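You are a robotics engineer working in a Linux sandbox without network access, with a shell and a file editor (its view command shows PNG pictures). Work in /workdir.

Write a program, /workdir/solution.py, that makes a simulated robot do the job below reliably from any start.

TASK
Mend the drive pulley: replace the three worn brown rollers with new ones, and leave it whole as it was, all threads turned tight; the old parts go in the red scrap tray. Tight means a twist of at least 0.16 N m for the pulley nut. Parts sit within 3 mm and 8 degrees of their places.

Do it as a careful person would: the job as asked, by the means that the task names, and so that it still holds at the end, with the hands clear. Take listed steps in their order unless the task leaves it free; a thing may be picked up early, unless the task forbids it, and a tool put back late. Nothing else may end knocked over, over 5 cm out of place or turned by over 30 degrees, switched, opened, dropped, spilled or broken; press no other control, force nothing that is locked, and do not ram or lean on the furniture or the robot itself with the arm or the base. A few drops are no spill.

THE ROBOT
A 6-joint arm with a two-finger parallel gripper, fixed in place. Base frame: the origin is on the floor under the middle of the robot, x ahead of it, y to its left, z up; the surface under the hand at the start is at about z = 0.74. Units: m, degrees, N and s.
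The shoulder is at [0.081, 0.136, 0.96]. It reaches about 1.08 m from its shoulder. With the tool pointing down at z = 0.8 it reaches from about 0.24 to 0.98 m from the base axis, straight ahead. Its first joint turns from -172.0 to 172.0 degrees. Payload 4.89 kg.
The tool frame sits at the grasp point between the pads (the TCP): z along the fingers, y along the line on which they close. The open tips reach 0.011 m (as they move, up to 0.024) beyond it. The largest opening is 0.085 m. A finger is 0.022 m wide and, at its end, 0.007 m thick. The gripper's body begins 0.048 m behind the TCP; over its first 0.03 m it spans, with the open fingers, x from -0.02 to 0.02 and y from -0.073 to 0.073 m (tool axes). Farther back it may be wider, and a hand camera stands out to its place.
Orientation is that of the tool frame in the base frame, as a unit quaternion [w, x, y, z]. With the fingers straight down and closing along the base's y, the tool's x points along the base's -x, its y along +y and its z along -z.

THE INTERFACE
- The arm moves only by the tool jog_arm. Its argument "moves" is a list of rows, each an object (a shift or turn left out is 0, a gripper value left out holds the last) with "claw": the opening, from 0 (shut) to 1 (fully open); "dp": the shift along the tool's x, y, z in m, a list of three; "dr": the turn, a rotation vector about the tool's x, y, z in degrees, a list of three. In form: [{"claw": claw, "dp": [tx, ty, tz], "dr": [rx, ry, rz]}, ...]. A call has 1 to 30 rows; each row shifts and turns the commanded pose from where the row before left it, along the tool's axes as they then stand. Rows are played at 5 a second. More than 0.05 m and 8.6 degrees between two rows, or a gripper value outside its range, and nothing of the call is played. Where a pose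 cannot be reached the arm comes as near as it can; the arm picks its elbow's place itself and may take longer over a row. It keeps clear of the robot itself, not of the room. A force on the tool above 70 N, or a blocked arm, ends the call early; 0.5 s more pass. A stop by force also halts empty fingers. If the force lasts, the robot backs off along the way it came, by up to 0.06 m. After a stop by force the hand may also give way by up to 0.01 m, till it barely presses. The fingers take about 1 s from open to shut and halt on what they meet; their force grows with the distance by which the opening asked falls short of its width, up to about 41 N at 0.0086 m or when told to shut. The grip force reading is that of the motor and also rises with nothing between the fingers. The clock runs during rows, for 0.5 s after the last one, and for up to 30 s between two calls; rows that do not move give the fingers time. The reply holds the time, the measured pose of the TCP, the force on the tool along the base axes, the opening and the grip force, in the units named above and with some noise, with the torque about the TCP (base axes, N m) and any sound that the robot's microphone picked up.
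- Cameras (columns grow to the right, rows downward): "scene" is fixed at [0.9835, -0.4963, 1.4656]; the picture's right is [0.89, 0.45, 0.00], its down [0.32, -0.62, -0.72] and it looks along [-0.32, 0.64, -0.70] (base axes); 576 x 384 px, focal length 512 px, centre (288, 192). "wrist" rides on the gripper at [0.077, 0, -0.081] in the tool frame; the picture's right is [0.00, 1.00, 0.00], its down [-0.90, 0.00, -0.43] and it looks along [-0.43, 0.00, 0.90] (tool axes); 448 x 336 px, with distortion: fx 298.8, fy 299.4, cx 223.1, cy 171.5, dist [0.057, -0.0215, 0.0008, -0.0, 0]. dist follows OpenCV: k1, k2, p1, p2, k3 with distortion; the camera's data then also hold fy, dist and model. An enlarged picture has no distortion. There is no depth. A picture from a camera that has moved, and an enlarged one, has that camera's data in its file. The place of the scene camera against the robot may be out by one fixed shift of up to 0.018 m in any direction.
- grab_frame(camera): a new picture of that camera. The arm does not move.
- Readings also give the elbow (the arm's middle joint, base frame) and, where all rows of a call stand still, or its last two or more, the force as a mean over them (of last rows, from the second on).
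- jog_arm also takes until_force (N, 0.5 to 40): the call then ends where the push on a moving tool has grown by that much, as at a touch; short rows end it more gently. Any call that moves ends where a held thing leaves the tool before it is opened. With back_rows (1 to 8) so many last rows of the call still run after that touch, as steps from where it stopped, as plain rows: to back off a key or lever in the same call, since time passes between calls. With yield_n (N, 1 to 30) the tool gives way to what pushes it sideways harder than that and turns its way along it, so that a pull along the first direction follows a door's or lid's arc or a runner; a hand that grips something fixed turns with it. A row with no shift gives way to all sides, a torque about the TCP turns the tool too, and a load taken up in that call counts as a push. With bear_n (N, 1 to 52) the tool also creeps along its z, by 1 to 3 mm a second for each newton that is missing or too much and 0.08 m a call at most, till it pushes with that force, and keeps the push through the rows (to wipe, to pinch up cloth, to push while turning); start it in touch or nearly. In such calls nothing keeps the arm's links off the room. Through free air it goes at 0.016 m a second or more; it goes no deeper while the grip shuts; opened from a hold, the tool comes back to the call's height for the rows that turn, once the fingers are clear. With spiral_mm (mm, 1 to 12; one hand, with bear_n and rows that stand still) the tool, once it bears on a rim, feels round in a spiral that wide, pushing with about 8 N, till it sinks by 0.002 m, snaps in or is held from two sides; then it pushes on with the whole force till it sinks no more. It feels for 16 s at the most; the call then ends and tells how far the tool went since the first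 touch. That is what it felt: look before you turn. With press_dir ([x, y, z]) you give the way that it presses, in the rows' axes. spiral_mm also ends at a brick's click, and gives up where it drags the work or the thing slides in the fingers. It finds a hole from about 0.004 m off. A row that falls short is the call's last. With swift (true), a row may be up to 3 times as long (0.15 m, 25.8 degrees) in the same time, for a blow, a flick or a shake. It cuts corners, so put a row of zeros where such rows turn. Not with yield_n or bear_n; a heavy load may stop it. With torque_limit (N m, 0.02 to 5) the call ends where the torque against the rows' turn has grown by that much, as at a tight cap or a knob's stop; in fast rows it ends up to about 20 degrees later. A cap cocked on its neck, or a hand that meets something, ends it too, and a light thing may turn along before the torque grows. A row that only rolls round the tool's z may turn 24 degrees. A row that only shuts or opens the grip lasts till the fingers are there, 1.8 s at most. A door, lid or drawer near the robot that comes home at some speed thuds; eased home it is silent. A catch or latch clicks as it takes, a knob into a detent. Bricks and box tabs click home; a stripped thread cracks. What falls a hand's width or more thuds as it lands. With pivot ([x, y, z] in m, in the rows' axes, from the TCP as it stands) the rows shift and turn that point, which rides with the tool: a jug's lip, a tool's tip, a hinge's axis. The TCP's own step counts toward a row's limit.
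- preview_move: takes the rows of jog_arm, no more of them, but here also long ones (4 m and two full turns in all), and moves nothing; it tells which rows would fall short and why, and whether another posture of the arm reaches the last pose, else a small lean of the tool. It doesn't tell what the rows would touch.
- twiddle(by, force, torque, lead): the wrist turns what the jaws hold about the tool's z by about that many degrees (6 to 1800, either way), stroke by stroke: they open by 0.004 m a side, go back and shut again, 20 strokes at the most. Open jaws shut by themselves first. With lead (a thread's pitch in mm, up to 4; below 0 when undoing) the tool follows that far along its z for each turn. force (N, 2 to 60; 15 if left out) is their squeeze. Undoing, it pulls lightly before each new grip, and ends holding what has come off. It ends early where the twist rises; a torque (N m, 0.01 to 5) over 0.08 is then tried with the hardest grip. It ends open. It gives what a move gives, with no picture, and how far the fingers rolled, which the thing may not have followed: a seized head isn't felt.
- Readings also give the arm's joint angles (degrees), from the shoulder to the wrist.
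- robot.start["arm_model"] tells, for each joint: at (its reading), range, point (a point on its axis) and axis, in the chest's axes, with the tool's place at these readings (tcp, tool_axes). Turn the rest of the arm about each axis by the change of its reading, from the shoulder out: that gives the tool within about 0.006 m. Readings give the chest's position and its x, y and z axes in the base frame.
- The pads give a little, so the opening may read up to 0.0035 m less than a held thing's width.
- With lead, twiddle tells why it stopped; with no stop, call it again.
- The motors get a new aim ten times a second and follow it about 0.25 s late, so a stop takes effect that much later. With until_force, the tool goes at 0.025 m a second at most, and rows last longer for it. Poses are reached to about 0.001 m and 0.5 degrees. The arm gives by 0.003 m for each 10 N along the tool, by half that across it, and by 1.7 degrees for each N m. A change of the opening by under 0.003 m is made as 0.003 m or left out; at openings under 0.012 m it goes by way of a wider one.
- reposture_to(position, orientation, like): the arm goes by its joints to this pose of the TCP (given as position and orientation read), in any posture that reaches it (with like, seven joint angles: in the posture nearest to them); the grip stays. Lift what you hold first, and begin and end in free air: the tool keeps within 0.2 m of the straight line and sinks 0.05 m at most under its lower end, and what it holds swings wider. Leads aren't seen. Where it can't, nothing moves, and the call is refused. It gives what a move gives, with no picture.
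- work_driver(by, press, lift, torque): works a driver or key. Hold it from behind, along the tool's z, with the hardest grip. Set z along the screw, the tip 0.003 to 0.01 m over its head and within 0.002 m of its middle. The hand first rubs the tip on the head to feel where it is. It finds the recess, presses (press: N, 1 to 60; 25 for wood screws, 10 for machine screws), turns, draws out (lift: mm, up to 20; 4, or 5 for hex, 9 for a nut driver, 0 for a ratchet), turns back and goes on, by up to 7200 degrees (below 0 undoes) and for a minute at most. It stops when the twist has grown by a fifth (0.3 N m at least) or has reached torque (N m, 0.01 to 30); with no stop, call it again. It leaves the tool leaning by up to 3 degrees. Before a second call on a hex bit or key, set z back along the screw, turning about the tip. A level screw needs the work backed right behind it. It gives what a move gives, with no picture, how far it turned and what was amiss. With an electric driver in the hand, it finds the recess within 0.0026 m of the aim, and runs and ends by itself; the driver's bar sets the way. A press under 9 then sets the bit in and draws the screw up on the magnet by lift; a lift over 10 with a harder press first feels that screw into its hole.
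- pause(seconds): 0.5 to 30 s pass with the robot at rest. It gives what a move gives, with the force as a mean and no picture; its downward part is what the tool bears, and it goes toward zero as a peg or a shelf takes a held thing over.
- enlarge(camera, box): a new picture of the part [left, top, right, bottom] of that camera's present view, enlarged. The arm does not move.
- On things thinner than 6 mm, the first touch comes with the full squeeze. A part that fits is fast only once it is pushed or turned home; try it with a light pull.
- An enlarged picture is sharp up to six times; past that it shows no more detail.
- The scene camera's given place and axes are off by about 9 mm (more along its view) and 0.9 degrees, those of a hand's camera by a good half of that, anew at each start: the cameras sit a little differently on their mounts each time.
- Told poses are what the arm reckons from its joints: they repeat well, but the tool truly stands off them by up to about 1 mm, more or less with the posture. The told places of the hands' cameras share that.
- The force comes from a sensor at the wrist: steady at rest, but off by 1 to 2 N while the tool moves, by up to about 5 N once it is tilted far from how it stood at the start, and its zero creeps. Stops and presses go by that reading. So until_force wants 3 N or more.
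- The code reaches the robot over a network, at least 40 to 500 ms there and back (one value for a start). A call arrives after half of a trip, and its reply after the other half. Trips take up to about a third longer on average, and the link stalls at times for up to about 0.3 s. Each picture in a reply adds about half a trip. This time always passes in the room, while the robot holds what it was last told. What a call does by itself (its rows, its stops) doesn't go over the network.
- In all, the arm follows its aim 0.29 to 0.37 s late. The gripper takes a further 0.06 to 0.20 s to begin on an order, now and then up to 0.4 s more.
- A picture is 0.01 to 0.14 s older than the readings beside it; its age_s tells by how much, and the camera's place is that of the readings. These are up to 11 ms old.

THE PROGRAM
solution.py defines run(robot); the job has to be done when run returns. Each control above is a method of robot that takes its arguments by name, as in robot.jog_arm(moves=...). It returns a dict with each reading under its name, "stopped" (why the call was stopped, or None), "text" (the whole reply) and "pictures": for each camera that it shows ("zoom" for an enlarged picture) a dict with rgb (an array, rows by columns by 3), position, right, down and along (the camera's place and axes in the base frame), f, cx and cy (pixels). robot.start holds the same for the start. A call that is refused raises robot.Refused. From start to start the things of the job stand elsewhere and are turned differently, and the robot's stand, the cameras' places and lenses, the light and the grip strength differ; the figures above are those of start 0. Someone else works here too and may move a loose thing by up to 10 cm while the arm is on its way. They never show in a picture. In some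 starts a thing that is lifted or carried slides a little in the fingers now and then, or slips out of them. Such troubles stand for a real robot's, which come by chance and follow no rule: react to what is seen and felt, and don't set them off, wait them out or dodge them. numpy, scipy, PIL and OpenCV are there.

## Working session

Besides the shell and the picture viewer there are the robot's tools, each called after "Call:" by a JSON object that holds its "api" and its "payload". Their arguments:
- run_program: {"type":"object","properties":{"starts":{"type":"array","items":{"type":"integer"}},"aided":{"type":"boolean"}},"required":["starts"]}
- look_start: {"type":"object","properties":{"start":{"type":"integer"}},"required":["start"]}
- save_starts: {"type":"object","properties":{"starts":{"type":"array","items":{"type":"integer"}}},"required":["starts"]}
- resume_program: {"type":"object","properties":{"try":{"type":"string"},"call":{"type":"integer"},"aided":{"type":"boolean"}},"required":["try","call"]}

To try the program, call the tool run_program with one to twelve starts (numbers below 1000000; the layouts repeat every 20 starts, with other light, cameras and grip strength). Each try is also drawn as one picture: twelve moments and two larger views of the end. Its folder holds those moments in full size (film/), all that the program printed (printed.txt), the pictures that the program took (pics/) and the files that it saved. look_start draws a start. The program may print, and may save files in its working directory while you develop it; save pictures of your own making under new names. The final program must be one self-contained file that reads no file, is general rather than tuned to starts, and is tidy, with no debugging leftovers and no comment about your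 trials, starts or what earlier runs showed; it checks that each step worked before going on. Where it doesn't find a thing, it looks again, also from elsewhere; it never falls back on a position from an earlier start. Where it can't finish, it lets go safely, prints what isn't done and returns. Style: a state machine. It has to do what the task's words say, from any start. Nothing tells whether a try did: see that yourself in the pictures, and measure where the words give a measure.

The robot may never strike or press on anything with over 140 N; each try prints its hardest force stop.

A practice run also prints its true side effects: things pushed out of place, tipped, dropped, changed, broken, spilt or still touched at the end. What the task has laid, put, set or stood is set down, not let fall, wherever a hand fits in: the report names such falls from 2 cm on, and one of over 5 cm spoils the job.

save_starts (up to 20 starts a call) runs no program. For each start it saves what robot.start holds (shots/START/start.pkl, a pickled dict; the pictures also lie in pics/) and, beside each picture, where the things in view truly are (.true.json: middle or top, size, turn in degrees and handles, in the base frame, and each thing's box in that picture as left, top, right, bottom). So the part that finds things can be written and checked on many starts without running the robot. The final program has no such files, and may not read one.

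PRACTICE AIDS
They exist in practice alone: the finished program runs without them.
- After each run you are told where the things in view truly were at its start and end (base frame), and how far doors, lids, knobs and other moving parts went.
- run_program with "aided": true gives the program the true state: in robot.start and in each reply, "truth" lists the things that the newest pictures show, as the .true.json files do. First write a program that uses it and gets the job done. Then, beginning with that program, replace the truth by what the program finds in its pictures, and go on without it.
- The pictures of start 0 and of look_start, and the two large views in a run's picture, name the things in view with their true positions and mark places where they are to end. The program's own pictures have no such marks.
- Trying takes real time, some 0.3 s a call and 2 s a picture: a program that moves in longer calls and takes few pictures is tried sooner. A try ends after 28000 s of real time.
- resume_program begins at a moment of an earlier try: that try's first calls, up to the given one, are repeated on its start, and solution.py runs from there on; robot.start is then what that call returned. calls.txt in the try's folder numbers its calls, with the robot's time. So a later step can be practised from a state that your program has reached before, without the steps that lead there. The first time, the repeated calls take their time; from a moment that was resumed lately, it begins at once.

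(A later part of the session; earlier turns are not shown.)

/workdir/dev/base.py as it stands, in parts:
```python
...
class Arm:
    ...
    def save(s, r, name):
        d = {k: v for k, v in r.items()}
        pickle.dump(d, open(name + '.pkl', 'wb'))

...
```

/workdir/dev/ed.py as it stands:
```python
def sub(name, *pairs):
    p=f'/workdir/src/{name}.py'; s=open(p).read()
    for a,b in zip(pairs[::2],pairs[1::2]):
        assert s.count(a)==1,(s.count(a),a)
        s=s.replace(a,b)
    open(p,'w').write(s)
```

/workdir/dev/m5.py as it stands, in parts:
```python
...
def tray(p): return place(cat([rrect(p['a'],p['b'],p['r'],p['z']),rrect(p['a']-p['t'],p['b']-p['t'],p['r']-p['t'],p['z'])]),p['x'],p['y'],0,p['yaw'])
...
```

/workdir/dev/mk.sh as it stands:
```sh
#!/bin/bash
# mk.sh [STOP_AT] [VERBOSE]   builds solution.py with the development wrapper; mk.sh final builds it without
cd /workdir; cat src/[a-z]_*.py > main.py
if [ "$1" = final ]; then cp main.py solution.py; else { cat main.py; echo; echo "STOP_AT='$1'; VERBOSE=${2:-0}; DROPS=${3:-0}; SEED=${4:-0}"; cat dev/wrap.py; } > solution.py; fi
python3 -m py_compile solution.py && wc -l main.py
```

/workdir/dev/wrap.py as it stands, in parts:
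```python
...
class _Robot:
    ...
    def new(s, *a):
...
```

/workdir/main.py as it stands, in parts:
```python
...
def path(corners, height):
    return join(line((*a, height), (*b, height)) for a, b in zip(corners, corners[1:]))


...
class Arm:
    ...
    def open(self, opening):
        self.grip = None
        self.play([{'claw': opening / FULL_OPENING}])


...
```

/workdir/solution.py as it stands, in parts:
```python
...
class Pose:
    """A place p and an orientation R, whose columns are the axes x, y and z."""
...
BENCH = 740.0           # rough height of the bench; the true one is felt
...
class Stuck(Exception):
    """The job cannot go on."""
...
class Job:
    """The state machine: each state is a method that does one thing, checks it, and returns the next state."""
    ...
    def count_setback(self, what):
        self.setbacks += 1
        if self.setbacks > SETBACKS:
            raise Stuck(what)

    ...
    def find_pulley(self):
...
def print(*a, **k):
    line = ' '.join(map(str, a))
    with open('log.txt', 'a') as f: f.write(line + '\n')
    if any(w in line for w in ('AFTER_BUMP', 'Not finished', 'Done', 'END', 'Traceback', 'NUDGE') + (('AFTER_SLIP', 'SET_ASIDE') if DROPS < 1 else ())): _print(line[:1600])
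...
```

View /workdir/dev/o.png

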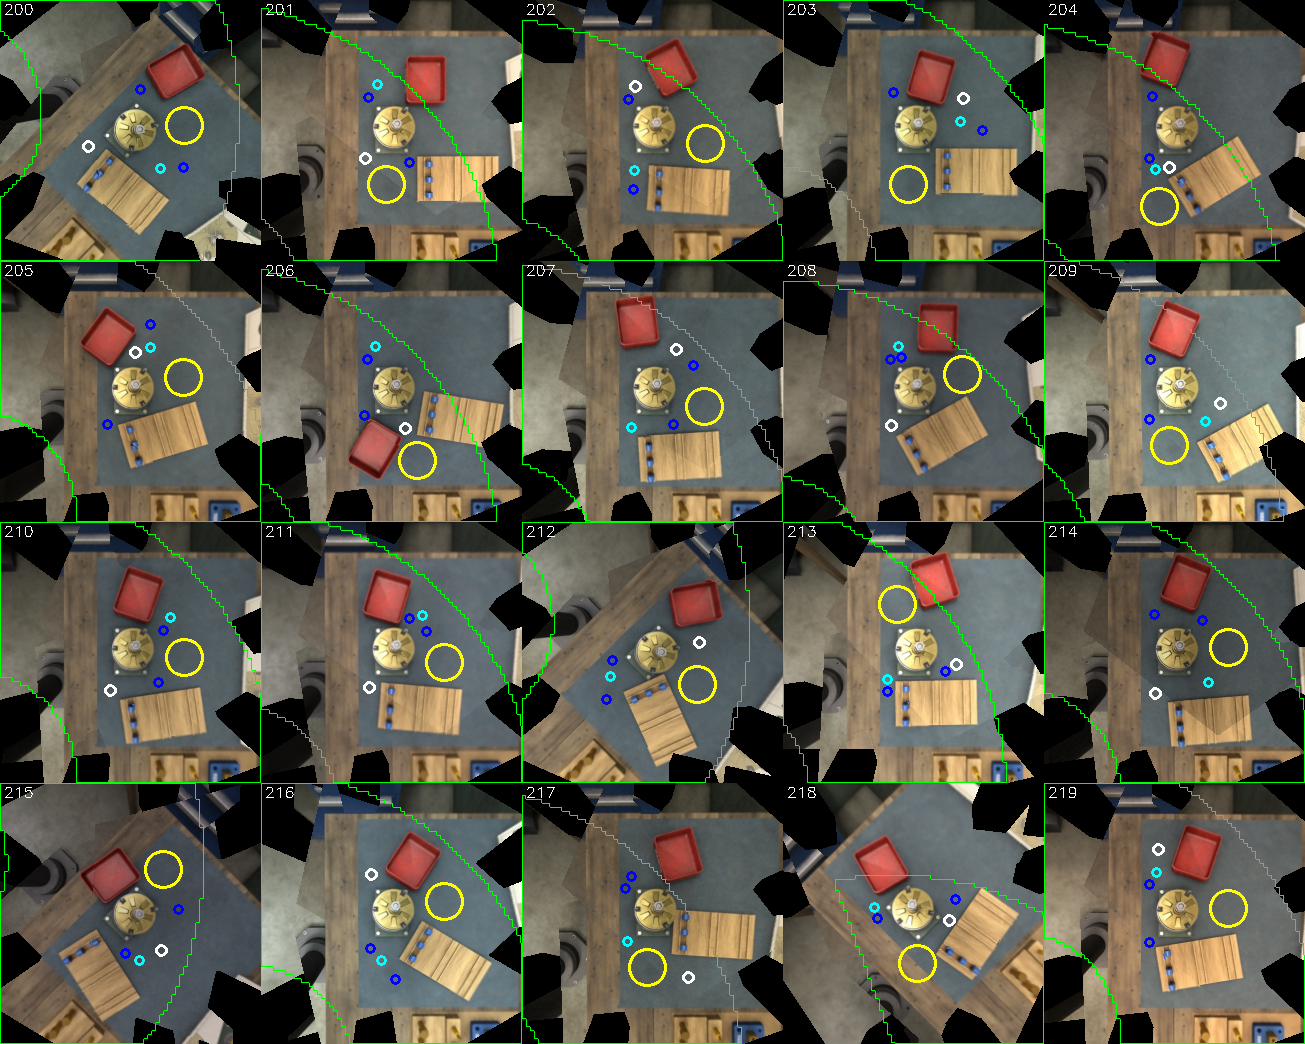

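Call:
{"api": "run_program", "payload": {"starts": [84924,238,233], "aided": true}}

```text
start 84924: the program ran to its end; ended at 608 s after 308 calls; force stops 0; side effects: none; picture: runs/049_start84924/film.png
truly, at the start (base frame, m): new blue roller middle [0.708, -0.349, 0.756], turned 149.0 degrees; new blue roller middle [0.685, -0.386, 0.756], turned 149.0 degrees; new blue roller middle [0.662, -0.424, 0.756], turned 149.0 degrees; ramp plate middle [0.645, -0.57, 0.804], turned -90.0 degrees; spacer ring middle [0.645, -0.57, 0.817], turned -90.0 degrees; pulley nut middle [0.645, -0.57, 0.829], turned -90.0 degrees; red scrap tray top [0.617, -0.768, 0.744], turned -68.0 degrees; brass thumb nut middle [0.728, -0.147, 0.764], turned -90.0 degrees; brass thumb nut middle [0.728, -0.197, 0.764], turned -90.0 degrees; brass thumb nut middle [0.728, -0.247, 0.764], turned -90.0 degrees; brass thumb nut middle [0.778, -0.147, 0.764], turned -90.0 degrees; pressure gauge middle [0.821, -0.18, 0.77], turned -90.0 degrees; nut board middle [0.773, -0.196, 0.748], turned -90.0 degrees
truly, at the end (base frame, m): ramp plate middle [0.645, -0.57, 0.804], turned -91.0 degrees; spacer ring middle [0.645, -0.569, 0.817], turned -91.0 degrees; pulley nut middle [0.645, -0.57, 0.829], turned 67.0 degrees; worn brown roller middle [0.603, -0.778, 0.754], turned -60.0 degrees; worn brown roller middle [0.591, -0.747, 0.754], turned -60.0 degrees; worn brown roller middle [0.625, -0.734, 0.754], turned 120.0 degrees; red scrap tray top [0.617, -0.768, 0.744], turned -68.0 degrees; red scrap tray middle [0.617, -0.768, 0.754], turned -68.0 degrees; roller board middle [0.762, -0.433, 0.745], turned -121.0 degrees
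Done: the worn rollers are in the tray, the new ones are in, and the nut has 0.37 N m.
END t 608.4 bench 739.92 calls 308

start 238: the program ran to its end; ended at 600 s after 311 calls; force stops 0; side effects: none; picture: runs/049_start238/film.png
truly, at the start (base frame, m): new blue roller middle [0.295, -0.629, 0.756], turned 125.0 degrees; new blue roller middle [0.259, -0.655, 0.756], turned 125.0 degrees; new blue roller middle [0.223, -0.68, 0.756], turned 125.0 degrees; white roller middle [0.094, -0.78, 0.786], turned 165.0 degrees; ramp plate middle [0.123, -0.788, 0.804], turned -135.0 degrees; spacer ring middle [0.124, -0.788, 0.817], turned -135.0 degrees; pulley nut middle [0.124, -0.788, 0.829], turned -135.0 degrees; red scrap tray top [0.034, -0.919, 0.744], turned -120.0 degrees
truly, at the end (base frame, m): ramp plate middle [0.123, -0.789, 0.804], turned -135.0 degrees; spacer ring middle [0.124, -0.788, 0.817], turned -121.0 degrees; pulley nut middle [0.124, -0.788, 0.829], turned 22.0 degrees; worn brown roller middle [0.017, -0.914, 0.754], turned -90.0 degrees; worn brown roller middle [0.034, -0.882, 0.754], turned -90.0 degrees; worn brown roller middle [0.066, -0.903, 0.754], turned 121.0 degrees; red scrap tray top [0.034, -0.919, 0.744], turned -120.0 degrees; red scrap tray middle [0.034, -0.919, 0.754], turned -120.0 degrees; roller board middle [0.314, -0.726, 0.745], turned -145.0 degrees
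Done: the worn rollers are in the tray, the new ones are in, and the nut has 0.34 N m.
END t 600.2 bench 739.82 calls 311

start 233: the program ran to its end; ended at 604 s after 312 calls; force stops 0; side effects: none; picture: runs/049_start233/film.png
truly, at the start (base frame, m): new blue roller middle [0.673, -0.225, 0.756], turned 179.0 degrees; new blue roller middle [0.672, -0.269, 0.756], turned 179.0 degrees; new blue roller middle [0.671, -0.313, 0.756], turned 179.0 degrees; white roller middle [0.668, -0.435, 0.786], turned -150.0 degrees; ramp plate middle [0.695, -0.42, 0.804], turned -90.0 degrees; spacer ring middle [0.695, -0.42, 0.817], turned -90.0 degrees; pulley nut middle [0.695, -0.42, 0.829], turned -90.0 degrees; worn brown roller middle [0.695, -0.451, 0.786], turned -90.0 degrees; red scrap tray top [0.749, -0.621, 0.744], turned -108.0 degrees; brass thumb nut middle [0.778, 0.003, 0.764], turned -90.0 degrees; brass thumb nut middle [0.778, -0.047, 0.764], turned -90.0 degrees; brass thumb nut middle [0.778, -0.097, 0.764], turned -90.0 degrees; brass thumb nut middle [0.828, 0.003, 0.764], turned -90.0 degrees
truly, at the end (base frame, m): new blue roller middle [0.695, -0.451, 0.786], turned 90.0 degrees; white roller middle [0.668, -0.435, 0.786], turned -150.0 degrees; ramp plate middle [0.695, -0.42, 0.804], turned -90.0 degrees; spacer ring middle [0.695, -0.42, 0.817], turned -91.0 degrees; pulley nut middle [0.695, -0.42, 0.829], turned 128.0 degrees; worn brown roller middle [0.778, -0.598, 0.754], turned -30.0 degrees; worn brown roller middle [0.743, -0.59, 0.754], turned -60.0 degrees; worn brown roller middle [0.724, -0.651, 0.754], turned 120.0 degrees; red scrap tray top [0.749, -0.621, 0.744], turned -108.0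 degrees; red scrap tray middle [0.749, -0.621, 0.754], turned -108.0 degrees; roller board middle [0.762, -0.271, 0.745], turned -91.0 degrees
Done: the worn rollers are in the tray, the new ones are in, and the nut has 0.35 N m.
END t 604.1 bench 740.42 calls 312
```

```bash
cd /workdir/dev; grep -n "ramp plate" ../runs/049_start238/log.txt | grep -v drive | cut -c1-170 | sed -n '1,40p' | grep -v "^.*s[0-9]* ramp plate cov 0.[0-5]" | tail -22; python3 - <<'E'
from ed import sub
sub('e_job','''TRIES = 15                                  # at one step
''','''SURVEYS = 3                                 # fresh beginnings while no part has been touched
TRIES = 15                                  # at one step
''')
sub('e_job','''        self.setbacks = 0
''','''        self.surveys, self.setbacks = 0, 0
''')
sub('e_job','''    def find_pulley(self):
''','''    def find_pulley(self):
        self.surveys, self.bench, self.eyes.fix = self.surveys + 1, BENCH, Pose()
''')
sub('e_job','''            self.count_setback('the views of the pulley do not agree')
            self.eyes.fix = Pose()
            return self.find_pulley
''','''            raise Stuck('the views of the pulley do not agree')
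''')
sub('e_job','''        return self.next_step if self.mat else self.find_pulley
''','''        return self.next_step if self.hold else self.find_pulley
''')
sub('e_job','''        """A worn roller that has fallen into the tray may stay there if it cannot be taken again."""
''','''        """Begin anew if nothing has been touched; a worn roller that cannot be taken again may stay in the tray."""
        if not self.hold and self.surveys < SURVEYS:
            return self.find_pulley
''')
E
cd ..; dev/mk.sh unscrew 1 0 0; cat >> solution.py <<'E'
_fs = Job.free_spot
def _fail(s, part):
    if s.surveys == 1 and part is s.spacer: print('END-test forced no room'); raise Stuck('forced')
    return _fs(s, part)
Job.free_spot = _fail
E
```

```text
333:199s c91 LOCATE ramp plate to the mat w 30.7 z 796.8 roll -14 F -0.4 T -0.03
334:199s c91 APPROACH ramp plate to the mat w 30.7 z 796.8 roll -14 F -0.4 T -0.03
337:    s94 ramp plate cov 0.96 at[122.9 -788.4 803.5] d[-0.4 -0.1 0.0] yaw -15.1 axis[0.00 -0.00 1.00] err[-0.1 -0.4 -0.5] yaw -135 tilt 0
338:203s c94 GRASP ramp plate to the mat w 36.6 z 859.4 roll 10 F -0.5 T 0.01
343:209s c97 CARRY ramp plate to the mat w 28.1 z 825.3 roll 10 F -0.3 T 0.02
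346:214s c99 SET_DOWN ramp plate to the mat w 28.1 z 797.1 roll -5 F -2.2 T 0.0
350:218s c101 RELEASE ramp plate to the mat w 28.1 z 768.8 roll -6 F -0.5 T -0.02
353:    s104 ramp plate cov 0.96 at[132.6 -638.6 747.3] d[0.0 0.0 -0.0] yaw 0.0 axis[0.00 -0.00 1.00] err[0.6 -0.6 0.3] yaw -120 tilt 0
530:410s c218 LOCATE ramp plate to the pulley w 85.1 z 899.3 roll 37 F -1.4 T 0.0
532:    s220 ramp plate cov 0.98 at[132.6 -638.1 747.3] d[-0.1 -0.4 -0.0] yaw 0.0 axis[0.00 -0.00 1.00] err[0.6 -0.1 0.3] yaw -120 tilt 0
533:416s c220 APPROACH ramp plate to the pulley w 85.1 z 936.2 roll 38 F -1.0 T 0.02
537:420s c222 GRASP ramp plate to the pulley w 37.4 z 799.6 roll -6 F -0.7 T 0.0
542:426s c225 CARRY ramp plate to the pulley w 28.1 z 769.7 roll -6 F -0.6 T 0.02
545:431s c227 ALIGN ramp plate to the pulley w 28.1 z 870.9 roll 10 F -2.4 T 0.0
546:    s228 ramp plate cov 0.89 at[122.6 -789.6 848.4] d[-0.3 -0.4 -0.2] yaw -15.2 axis[-0.00 0.00 1.00] err[-0.4 -0.6 0.4] yaw -135 tilt 1
547:    s228 ramp plate cov 0.90 at[122.5 -789.7 848.1] d[-0.2 0.1 -0.5] yaw -15.2 axis[-0.01 0.00 1.00] err[-0.5 -0.7 0.1] yaw -135 tilt 1
548:    s228 ramp plate cov 0.90 at[122.5 -789.7 848.1] d[0.2 1.8 2.5] yaw -15.2 axis[-0.01 0.01 1.00] err[-0.5 -0.7 0.1] yaw -135 tilt 1
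550:431s c228 FIT_IN ramp plate to the pulley w 28.1 z 870.9 roll 10 F -2.4 T 0.0
554:439s c230 RELEASE ramp plate to the pulley w 28.1 z 826.1 roll 10 F -0.5 T -0.02
557:    s233 ramp plate cov 0.92 at[123.0 -788.6 803.5] d[-0.1 0.2 -0.0] yaw -15.2 axis[0.00 0.00 1.00] err[-0.0 0.4 -0.5] yaw -135 tilt 0
1680 main.py
```

Call:
{"api": "run_program", "payload": {"starts": [238], "aided": true}}

```text
start 238: the program ran to its end; ended at 127 s after 46 calls; force stops 0; side effects: vr nut is still touched; picture: runs/050_start238/film.png
truly, at the start (base frame, m): new blue roller middle [0.295, -0.629, 0.756], turned 125.0 degrees; new blue roller middle [0.259, -0.655, 0.756], turned 125.0 degrees; new blue roller middle [0.223, -0.68, 0.756], turned 125.0 degrees; white roller middle [0.094, -0.78, 0.786], turned 165.0 degrees; ramp plate middle [0.123, -0.788, 0.804], turned -135.0 degrees; spacer ring middle [0.124, -0.788, 0.817], turned -135.0 degrees; pulley nut middle [0.124, -0.788, 0.829], turned -135.0 degrees; red scrap tray top [0.034, -0.919, 0.744], turned -120.0 degrees
truly, at the end (base frame, m): new blue roller middle [0.295, -0.629, 0.756], turned 125.0 degrees; new blue roller middle [0.259, -0.655, 0.756], turned 125.0 degrees; new blue roller middle [0.223, -0.68, 0.756], turned 125.0 degrees; ramp plate middle [0.123, -0.788, 0.804], turned -135.0 degrees; spacer ring middle [0.124, -0.788, 0.817], turned -135.0 degrees; pulley nut middle [0.124, -0.788, 0.829], turned -135.0 degrees; red scrap tray top [0.034, -0.919, 0.744], turned -120.0 degrees; red scrap tray middle [0.034, -0.919, 0.754], turned -120.0 degrees; roller board middle [0.311, -0.728, 0.745], turned -145.0 degrees; brass thumb nut middle [0.411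, -0.619, 0.764], turned -135.0 degrees; brass thumb nut middle [0.446, -0.583, 0.764], turned -135.0 degrees; nut board middle [0.479, -0.615, 0.748], turned -135.0 degrees; pressure gauge middle [0.524, -0.637, 0.77], turned -135.0 degrees; brass thumb nut middle [0.481, -0.548, 0.764], turned -135.0 degrees
END-test forced no room
END t 126.7 bench 740.02 calls 46
```

```bash
cd /workdir; dev/mk.sh final; cp -r src src_v051; cp solution.py dev/final_051.py; md5sum solution.py; awk 'length>120' solution.py | head; python3 -m pyflakes solution.py 2>&1 | head; diff dev/final_045.py solution.py | head -120
```

```text
1680 main.py
167819554b290e05a9c476cb3c7f584b  solution.py
python3.13: No module named pyflakes
583c583
<     """A map of where the work mat round the pulley is bare, known by its prevailing, cool colour."""
---
>     """A map of where the work mat round the pulley and the bench beside it are bare, known by their colours."""
587,588c587,588
<         flats = [shot.flatten(centre, 390, self.CELL) for shot in shots]
<         self.places = flats[0][1]
---
>         self.flats = [shot.flatten(centre, 390, self.CELL) for shot in shots]
>         self.places = self.flats[0][1]
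590,595c590
<         near = np.vstack([tones(image)[seen & (self.radii > 90) & (self.radii < 200)] for image, _, seen in flats])
<         counts, *bins = np.histogram2d(*near.T, 50, [(-0.7, 0.2), (-0.35, 0.55)])
<         peak = np.unravel_index(cv2.GaussianBlur(counts, (0, 0), 2).argmax(), counts.shape)
<         tone = np.array([edges[i] + 0.009 for edges, i in zip(bins, peak)])
<         bare = np.any([seen & (np.linalg.norm(tones(image) - tone, axis=-1) < 0.12) for image, _, seen in flats], 0)
<         bare = (cv2.medianBlur(bare.astype(np.uint8), 5) > 0) & (self.radii > 90)
---
>         bare = self.plain((self.radii > 90) & (self.radii < 200), (-0.7, 0.2)) & (self.radii > 90)
599,600c594,606
<         self.outside = self.depth(cv2.fillConvexPoly(np.ones(bare.shape, np.uint8), hull, 0))
<         self.border = (self.outside > 0) & (self.depth(~self.bare) < 30)
---
>         inside = cv2.fillConvexPoly(np.zeros(bare.shape, np.uint8), hull, 1) > 0
>         self.outside, past_edge = self.depth(~inside), self.depth(inside) < 10
>         self.border = past_edge & (self.depth(~self.bare) < 30)
>         self.beside = past_edge & (self.outside < 95) & self.plain(self.border, (0.0, 0.9))
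> 
>     def plain(self, zone, warmths):
>         """Where the shots show the colour that prevails in the zone, of the colours within those warmths."""
>         found = np.vstack([tones(image)[seen & zone] for image, _, seen in self.flats])
>         counts, *bins = np.histogram2d(*found.T, 50, [warmths, (-0.35, 0.55)])
>         peak = np.unravel_index(cv2.GaussianBlur(counts, (0, 0), 2).argmax(), counts.shape)
>         tone = np.array([edges[i:i + 2].mean() for edges, i in zip(bins, peak)])
>         alike = [seen & (np.linalg.norm(tones(image) - tone, axis=-1) < 0.12) for image, _, seen in self.flats]
>         return cv2.medianBlur(np.any(alike, 0).astype(np.uint8), 5) > 0
614c620,621
<         self.bare &= self.distances(place) > radius
---
>         for zone in self.bare, self.border, self.beside:
>             zone &= self.distances(place) > radius
616c623
<     def free_places(self, need, filled):
---
>     def free_places(self, need, filled, robot):
622,623c629,631
<         cost += np.maximum(self.distances(np.zeros(3)) - 820, 0)
<         fits = self.depth(free & (self.bare | self.border)) > need
---
>         cost += np.interp(self.distances(robot), (780, 855, 890), (0, 75, 500))
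>         cost += 4 * self.outside + 150 * (self.depth(free & (self.bare | self.border)) <= need)
>         fits = self.depth(free & (self.bare | self.border | self.beside)) > need
626d633
< 
860a868
> SURVEYS = 3                                 # fresh beginnings while no part has been touched
961c969
<         self.setbacks = 0
---
>         self.surveys, self.setbacks = 0, 0
1039c1047
<         for place in self.mat.free_places(part.kind.radius + 8, filled):
---
>         for place in self.mat.free_places(part.kind.radius + 8, filled, SHOULDER):
1149a1158
>         self.surveys, self.bench, self.eyes.fix = self.surveys + 1, BENCH, Pose()
1182,1184c1191
<             self.count_setback('the views of the pulley do not agree')
<             self.eyes.fix = Pose()
<             return self.find_pulley
---
>             raise Stuck('the views of the pulley do not agree')
1638c1645
<         return self.next_step if self.mat else self.find_pulley
---
>         return self.next_step if self.hold else self.find_pulley
1641c1648,1650
<         """A worn roller that has fallen into the tray may stay there if it cannot be taken again."""
---
>         """Begin anew if nothing has been touched; a worn roller that cannot be taken again may stay in the tray."""
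>         if not self.hold and self.surveys < SURVEYS:
>             return self.find_pulley
```

Call:
{"api": "run_program", "payload": {"starts": [150104,150233,150318,150448,150561,150686,150709,150837,150942,151067]}}

```text
start 150104: the program ran to its end; ended at 684 s after 313 calls; force stops 0; side effects: none; picture: runs/051_start150104/film.png
truly, at the start (base frame, m): new blue roller middle [0.708, -0.349, 0.756], turned 149.0 degrees; new blue roller middle [0.685, -0.386, 0.756], turned 149.0 degrees; new blue roller middle [0.662, -0.424, 0.756], turned 149.0 degrees; ramp plate middle [0.645, -0.57, 0.804], turned -90.0 degrees; spacer ring middle [0.645, -0.57, 0.817], turned -90.0 degrees; pulley nut middle [0.645, -0.57, 0.829], turned -90.0 degrees; red scrap tray top [0.617, -0.768, 0.744], turned -68.0 degrees; brass thumb nut middle [0.728, -0.147, 0.764], turned -90.0 degrees; brass thumb nut middle [0.728, -0.197, 0.764], turned -90.0 degrees; brass thumb nut middle [0.728, -0.247, 0.764], turned -90.0 degrees; brass thumb nut middle [0.778, -0.147, 0.764], turned -90.0 degrees; nut board middle [0.773, -0.196, 0.748], turned -90.0 degrees; pressure gauge middle [0.821, -0.18, 0.77], turned -90.0 degrees; yellow air inlet middle [0.821, -0.24, 0.766], turned -90.0 degrees
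truly, at the end (base frame, m): ramp plate middle [0.645, -0.57, 0.804], turned -91.0 degrees; spacer ring middle [0.645, -0.569, 0.817], turned -90.0 degrees; pulley nut middle [0.645, -0.57, 0.829], turned 70.0 degrees; worn brown roller middle [0.637, -0.765, 0.754], turned -59.0 degrees; worn brown roller middle [0.59, -0.749, 0.754], turned -59.0 degrees; worn brown roller middle [0.623, -0.734, 0.754], turned 120.0 degrees; red scrap tray top [0.617, -0.768, 0.744], turned -68.0 degrees; red scrap tray middle [0.617, -0.768, 0.754], turned -68.0 degrees; roller board middle [0.762, -0.433, 0.745], turned -121.0 degrees
Done: the worn rollers are in the tray, the new ones are in, and the nut has 0.29 N m.

start 150233: the program ran to its end; ended at 593 s after 314 calls; force stops 0; side effects: none; picture: runs/051_start150233/film.png
truly, at the start (base frame, m): new blue roller middle [0.673, -0.225, 0.756], turned 179.0 degrees; new blue roller middle [0.672, -0.269, 0.756], turned 179.0 degrees; new blue roller middle [0.671, -0.313, 0.756], turned 179.0 degrees; ramp plate middle [0.695, -0.42, 0.804], turned -90.0 degrees; spacer ring middle [0.695, -0.42, 0.817], turned -90.0 degrees; pulley nut middle [0.695, -0.42, 0.829], turned -90.0 degrees; red scrap tray top [0.749, -0.621, 0.744], turned -108.0 degrees; brass thumb nut middle [0.778, -0.097, 0.764], turned -90.0 degrees; brass thumb nut middle [0.778, -0.047, 0.764], turned -90.0 degrees; roller board middle [0.762, -0.271, 0.745], turned -91.0 degrees; brass thumb nut middle [0.778, 0.003, 0.764], turned -90.0 degrees; brass thumb nut middle [0.828, 0.003, 0.764], turned -90.0 degrees
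truly, at the end (base frame, m): ramp plate middle [0.695, -0.42, 0.804], turned -90.0 degrees; worn brown roller middle [0.778, -0.598, 0.754], turned -30.0 degrees; worn brown roller middle [0.743, -0.589, 0.754], turned -60.0 degrees; worn brown roller middle [0.724, -0.65, 0.754], turned 119.0 degrees; red scrap tray top [0.749, -0.621, 0.744], turned -108.0 degrees; red scrap tray middle [0.749, -0.621, 0.754], turned -108.0 degrees; roller board middle [0.762, -0.271, 0.745], turned -91.0 degrees
Done: the worn rollers are in the tray, the new ones are in, and the nut has 0.30 N m.

start 150318: the program ran to its end; ended at 753 s after 363 calls; force stops 0; side effects: none; picture: runs/051_start150318/film.png
truly, at the start (base frame, m): new blue roller middle [0.295, -0.629, 0.756], turned 125.0 degrees; new blue roller middle [0.259, -0.655, 0.756], turned 125.0 degrees; new blue roller middle [0.223, -0.68, 0.756], turned 125.0 degrees; white roller middle [0.094, -0.78, 0.786], turned 165.0 degrees; ramp plate middle [0.123, -0.788, 0.804], turned -135.0 degrees; spacer ring middle [0.124, -0.788, 0.817], turned -135.0 degrees; pulley nut middle [0.124, -0.788, 0.829], turned -135.0 degrees; red scrap tray top [0.034, -0.919, 0.744], turned -120.0 degrees; red scrap tray middle [0.034, -0.919, 0.754], turned -120.0 degrees
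truly, at the end (base frame, m): ramp plate middle [0.123, -0.788, 0.804], turned -135.0 degrees; spacer ring middle [0.124, -0.789, 0.817], turned -121.0 degrees; pulley nut middle [0.124, -0.788, 0.829], turned 85.0 degrees; worn brown roller middle [0.018, -0.912, 0.754], turned -90.0 degrees; worn brown roller middle [0.034, -0.882, 0.754], turned -90.0 degrees; worn brown roller middle [0.065, -0.899, 0.754], turned 120.0 degrees; red scrap tray top [0.034, -0.919, 0.744], turned -120.0 degrees; red scrap tray middle [0.034, -0.919, 0.754], turned -120.0 degrees; roller board middle [0.312, -0.727, 0.745], turned -145.0 degrees
The ramp plate has slipped out of the fingers and will be taken anew.
The ramp plate has slipped out of the fingers and will be taken anew.
Done: the worn rollers are in the tray, the new ones are in, and the nut has 0.33 N m.

start 150448: the program ran to its end; ended at 580 s after 311 calls; force stops 0; side effects: none; picture: runs/051_start150448/film.png
truly, at the start (base frame, m): new blue roller middle [0.525, -0.357, 0.756], turned 150.0 degrees; new blue roller middle [0.503, -0.395, 0.756], turned 150.0 degrees; new blue roller middle [0.481, -0.433, 0.756], turned 150.0 degrees; white roller middle [0.468, -0.585, 0.786], turned -150.0 degrees; ramp plate middle [0.495, -0.57, 0.804], turned -90.0 degrees; pulley nut middle [0.495, -0.57, 0.829], turned -90.0 degrees; worn brown roller middle [0.468, -0.554, 0.786], turned 150.0 degrees; red scrap tray top [0.561, -0.747, 0.744], turned -89.0 degrees
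truly, at the end (base frame, m): ramp plate middle [0.494, -0.57, 0.804], turned -90.0 degrees; spacer ring middle [0.495, -0.57, 0.817], turned -90.0 degrees; pulley nut middle [0.495, -0.57, 0.829], turned 70.0 degrees; worn brown roller middle [0.545, -0.751, 0.754], turned -60.0 degrees; worn brown roller middle [0.543, -0.717, 0.754], turned 120.0 degrees; worn brown roller middle [0.576, -0.714, 0.754], turned 150.0 degrees; red scrap tray top [0.561, -0.747, 0.744], turned -89.0 degrees; red scrap tray middle [0.561, -0.747, 0.754], turned -89.0 degrees; roller board middle [0.581, -0.44, 0.745], turned -120.0 degrees; drive pulley leaflet middle [0.935, -0.593, 0.873], turned -97.0 degrees
Done: the worn rollers are in the tray, the new ones are in, and the nut has 0.37 N m.

start 150561: the program ran to its end; ended at 627 s after 312 calls; force stops 0; side effects: none; picture: runs/051_start150561/film.png
truly, at the start (base frame, m): new blue roller middle [0.752, -0.333, 0.756], turned 180.0 degrees; new blue roller middle [0.751, -0.377, 0.756], turned 180.0 degrees; new blue roller middle [0.751, -0.421, 0.756], turned 180.0 degrees; ramp plate middle [0.645, -0.52, 0.804], turned -90.0 degrees; spacer ring middle [0.645, -0.52, 0.817], turned -90.0 degrees; pulley nut middle [0.645, -0.52, 0.829], turned -90.0 degrees; red scrap tray top [0.738, -0.659, 0.744], turned -90.0 degrees; brass thumb nut middle [0.728, -0.197, 0.764], turned -90.0 degrees; brass thumb nut middle [0.728, -0.147, 0.764], turned -90.0 degrees; brass thumb nut middle [0.728, -0.097, 0.764], turned -90.0 degrees; brass thumb nut middle [0.778, -0.097, 0.764], turned -90.0 degrees; pressure gauge middle [0.821, -0.13, 0.77], turned -90.0 degrees; yellow air inlet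 middle [0.821, -0.19, 0.766], turned -90.0 degrees; nut board middle [0.773, -0.146, 0.748], turned -90.0 degrees
truly, at the end (base frame, m): ramp plate middle [0.645, -0.521, 0.804], turned -90.0 degrees; spacer ring middle [0.645, -0.519, 0.817], turned -91.0 degrees; pulley nut middle [0.645, -0.52, 0.829], turned 69.0 degrees; worn brown roller middle [0.721, -0.694, 0.754], turned -60.0 degrees; worn brown roller middle [0.721, -0.631, 0.754], turned -60.0 degrees; worn brown roller middle [0.757, -0.63, 0.754], turned 150.0 degrees; red scrap tray top [0.738, -0.659, 0.744], turned -90.0 degrees; red scrap tray middle [0.738, -0.659, 0.754], turned -90.0 degrees; roller board middle [0.841, -0.377, 0.745], turned -90.0 degrees; drive pulley leaflet middle [1.092, -0.523, 0.873], turned -94.0 degrees
Done: the worn rollers are in the tray, the new ones are in, and the nut has 0.36 N m.

start 150686: the program ran to its end; ended at 681 s after 308 calls; force stops 0; side effects: none; picture: runs/051_start150686/film.png
truly, at the start (base frame, m): new blue roller middle [0.753, -0.405, 0.756], turned -170.0 degrees; new blue roller middle [0.76, -0.448, 0.756], turned -170.0 degrees; new blue roller middle [0.768, -0.491, 0.756], turned -170.0 degrees; white roller middle [0.618, -0.535, 0.786], turned -150.0 degrees; ramp plate middle [0.645, -0.52, 0.804], turned -90.0 degrees; spacer ring middle [0.645, -0.52, 0.817], turned -90.0 degrees; pulley nut middle [0.645, -0.52, 0.829], turned -90.0 degrees; worn brown roller middle [0.618, -0.504, 0.786], turned 150.0 degrees; red scrap tray top [0.594, -0.358, 0.744], turned -59.0 degrees
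truly, at the end (base frame, m): ramp plate middle [0.644, -0.519, 0.804], turned -90.0 degrees; spacer ring middle [0.645, -0.52, 0.817], turned -92.0 degrees; pulley nut middle [0.645, -0.52, 0.829], turned 71.0 degrees; worn brown roller middle [0.608, -0.348, 0.754], turned -30.0 degrees; worn brown roller middle [0.563, -0.344, 0.754], turned -60.0 degrees; worn brown roller middle [0.595, -0.323, 0.754], turned 150.0 degrees; red scrap tray top [0.594, -0.358, 0.744], turned -59.0 degrees; red scrap tray middle [0.594, -0.358, 0.754], turned -59.0 degrees; brass thumb nut middle [0.728, -0.197, 0.764], turned -90.0 degrees; roller board middle [0.849, -0.433, 0.745], turned -80.0 degrees; brass thumb nut middle [0.728, -0.147, 0.764], turned -90.0 degrees; yellow air inlet middle [0.821, -0.19, 0.766], turned -90.0 degrees; nut board middle [0.773, -0.146, 0.748], turned -90.0 degrees; brass thumb nut middle [0.728, -0.097, 0.764], turned -90.0 degrees; pressure gauge middle [0.821, -0.13, 0.77], turned -90.0 degrees; brass thumb nut middle [0.778, -0.097, 0.764], turned -90.0 degrees
Done: the worn rollers are in the tray, the new ones are in, and the nut has 0.31 N m.

start 150709: the program ran to its end; ended at 587 s after 311 calls; force stops 0; side effects: none; picture: runs/051_start150709/film.png
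truly, at the start (base frame, m): new blue roller middle [0.786, -0.233, 0.756], turned 152.0 degrees; new blue roller middle [0.765, -0.272, 0.756], turned 152.0 degrees; new blue roller middle [0.745, -0.311, 0.756], turned 152.0 degrees; white roller middle [0.618, -0.485, 0.786], turned -150.0 degrees; ramp plate middle [0.645, -0.47, 0.804], turned -90.0 degrees; spacer ring middle [0.645, -0.47, 0.817], turned -90.0 degrees; pulley nut middle [0.645, -0.47, 0.829], turned -90.0 degrees; worn brown roller middle [0.618, -0.454, 0.786], turned 150.0 degrees; red scrap tray top [0.643, -0.64, 0.744], turned -66.0 degrees
truly, at the end (base frame, m): ramp plate middle [0.645, -0.47, 0.804], turned -90.0 degrees; spacer ring middle [0.645, -0.469, 0.817], turned -91.0 degrees; pulley nut middle [0.645, -0.47, 0.829], turned 55.0 degrees; worn brown roller middle [0.659, -0.632, 0.754], turned -60.0 degrees; worn brown roller middle [0.615, -0.621, 0.754], turned -60.0 degrees; worn brown roller middle [0.646, -0.603, 0.754], turned 120.0 degrees; red scrap tray top [0.643, -0.64, 0.744], turned -66.0 degrees; red scrap tray middle [0.643, -0.64, 0.754], turned -66.0 degrees; roller board middle [0.845, -0.314, 0.745], turned -118.0 degrees
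Done: the worn rollers are in the tray, the new ones are in, and the nut has 0.31 N m.

start 150837: the program ran to its end; ended at 670 s after 309 calls; force stops 0; side effects: none; picture: runs/051_start150837/film.png
truly, at the start (base frame, m): new blue roller middle [0.782, -0.417, 0.756], turned -176.0 degrees; new blue roller middle [0.785, -0.461, 0.756], turned -176.0 degrees; new blue roller middle [0.788, -0.504, 0.756], turned -176.0 degrees; ramp plate middle [0.695, -0.52, 0.804], turned -90.0 degrees; spacer ring middle [0.695, -0.52, 0.817], turned -90.0 degrees; pulley nut middle [0.695, -0.52, 0.829], turned -90.0 degrees; red scrap tray top [0.764, -0.68, 0.744], turned -105.0 degrees; brass thumb nut middle [0.778, -0.147, 0.764], turned -90.0 degrees; brass thumb nut middle [0.778, -0.197, 0.764], turned -90.0 degrees; brass thumb nut middle [0.778, -0.097, 0.764], turned -90.0 degrees; brass thumb nut middle [0.828, -0.097, 0.764], turned -90.0 degrees; pressure gauge middle [0.871, -0.13, 0.77], turned -90.0 degrees; nut board middle [0.823, -0.146, 0.748], turned -90.0 degrees; yellow air inlet middle [0.871, -0.19, 0.766], turned -90.0 degrees
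truly, at the end (base frame, m): ramp plate middle [0.694, -0.519, 0.804], turned -90.0 degrees; spacer ring middle [0.694, -0.519, 0.817], turned -92.0 degrees; pulley nut middle [0.695, -0.52, 0.829], turned 67.0 degrees; worn brown roller middle [0.738, -0.707, 0.754], turned 90.0 degrees; worn brown roller middle [0.757, -0.649, 0.754], turned -60.0 degrees; worn brown roller middle [0.748, -0.677, 0.754], turned 90.0 degrees; red scrap tray top [0.764, -0.68, 0.744], turned -105.0 degrees; red scrap tray middle [0.764, -0.68, 0.754], turned -105.0 degrees; roller board middle [0.874, -0.454, 0.745], turned -86.0 degrees
Done: the worn rollers are in the tray, the new ones are in, and the nut has 0.38 N m.

start 150942: the program ran to its end; ended at 753 s after 330 calls; force stops 0; side effects: none; picture: runs/051_start150942/film.png
truly, at the start (base frame, m): new blue roller middle [0.557, -0.354, 0.756], turned -176.0 degrees; new blue roller middle [0.56, -0.398, 0.756], turned -176.0 degrees; new blue roller middle [0.563, -0.442, 0.756], turned -176.0 degrees; ramp plate middle [0.545, -0.57, 0.804], turned -90.0 degrees; spacer ring middle [0.545, -0.57, 0.817], turned -90.0 degrees; pulley nut middle [0.545, -0.57, 0.829], turned -90.0 degrees; red scrap tray top [0.596, -0.742, 0.744], turned -117.0 degrees
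truly, at the end (base frame, m): ramp plate middle [0.545, -0.57, 0.804], turned -91.0 degrees; spacer ring middle [0.545, -0.57, 0.817], turned -91.0 degrees; pulley nut middle [0.545, -0.57, 0.829], turned 72.0 degrees; worn brown roller middle [0.629, -0.725, 0.754], turned -60.0 degrees; worn brown roller middle [0.594, -0.703, 0.754], turned -60.0 degrees; worn brown roller middle [0.579, -0.736, 0.754], turned 90.0 degrees; red scrap tray top [0.596, -0.742, 0.744], turned -117.0 degrees; red scrap tray middle [0.596, -0.742, 0.754], turned -117.0 degrees; roller board middle [0.649, -0.391, 0.745], turned -86.0 degrees
Done: the worn rollers are in the tray, the new ones are in, and the nut has 0.33 N m.

start 151067: the program ran to its end; ended at 585 s after 313 calls; force stops 0; side effects: none; picture: runs/051_start151067/film.png
truly, at the start (base frame, m): new blue roller middle [0.539, -0.28, 0.756], turned 176.0 degrees; new blue roller middle [0.536, -0.323, 0.756], turned 176.0 degrees; new blue roller middle [0.533, -0.367, 0.756], turned 176.0 degrees; ramp plate middle [0.545, -0.52, 0.804], turned -90.0 degrees; spacer ring middle [0.545, -0.52, 0.817], turned -90.0 degrees; pulley nut middle [0.545, -0.52, 0.829], turned -90.0 degrees; red scrap tray top [0.499, -0.714, 0.744], turned -97.0 degrees; red scrap tray middle [0.499, -0.714, 0.754], turned -97.0 degrees; roller board middle [0.626, -0.329, 0.745], turned -94.0 degrees
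truly, at the end (base frame, m): ramp plate middle [0.544, -0.52, 0.804], turned -90.0 degrees; pulley nut middle [0.545, -0.52, 0.829], turned 72.0 degrees; worn brown roller middle [0.481, -0.715, 0.754], turned -90.0 degrees; worn brown roller middle [0.486, -0.682, 0.754], turned -60.0 degrees; worn brown roller middle [0.519, -0.683, 0.754], turned 150.0 degrees; red scrap tray top [0.499, -0.714, 0.744], turned -97.0 degrees; red scrap tray middle [0.499, -0.714, 0.754], turned -97.0 degrees
Done: the worn rollers are in the tray, the new ones are in, and the nut has 0.29 N m.
```

```bash
cd /workdir; ls runs/051_start150233/film | head -30; cat > dev/verify.py <<'E'
import sys,glob,os,re
from PIL import Image, ImageDraw
def preclose(d):
    ns=sorted(int(os.path.basename(f)[:3]) for f in glob.glob(d+'/pics/*_zoom.png'))
    best=[n for n in ns if all(n+k in ns for k in range(7)) and n-1 not in ns and n>60]
    return d+f'/pics/{best[0]:03d}_zoom.png' if best else None
ds=[d for p in sys.argv[1:] for d in sorted(glob.glob(f'/workdir/runs/{p}_start*'))]
W=Image.new('RGB',(5*300,-(-len(ds)//5)*225))
for i,d in enumerate(ds):
    f=preclose(d)
    if f:
        im=Image.open(f).convert('RGB').resize((300,225)); ImageDraw.Draw(im).text((3,3),d.split('start')[1],fill=(0,255,0)); W.paste(im,((i%5)*300,(i//5)*225))
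W.save('/workdir/dev/o.png')
E
python3 dev/verify.py 051 046 047
```

```text
00_0s.png
01_22s.png
02_74s.png
03_98s.png
04_123s.png
05_154s.png
06_207s.png
07_259s.png
08_319s.png
09_399s.png
10_496s.png
11_593s.png
```

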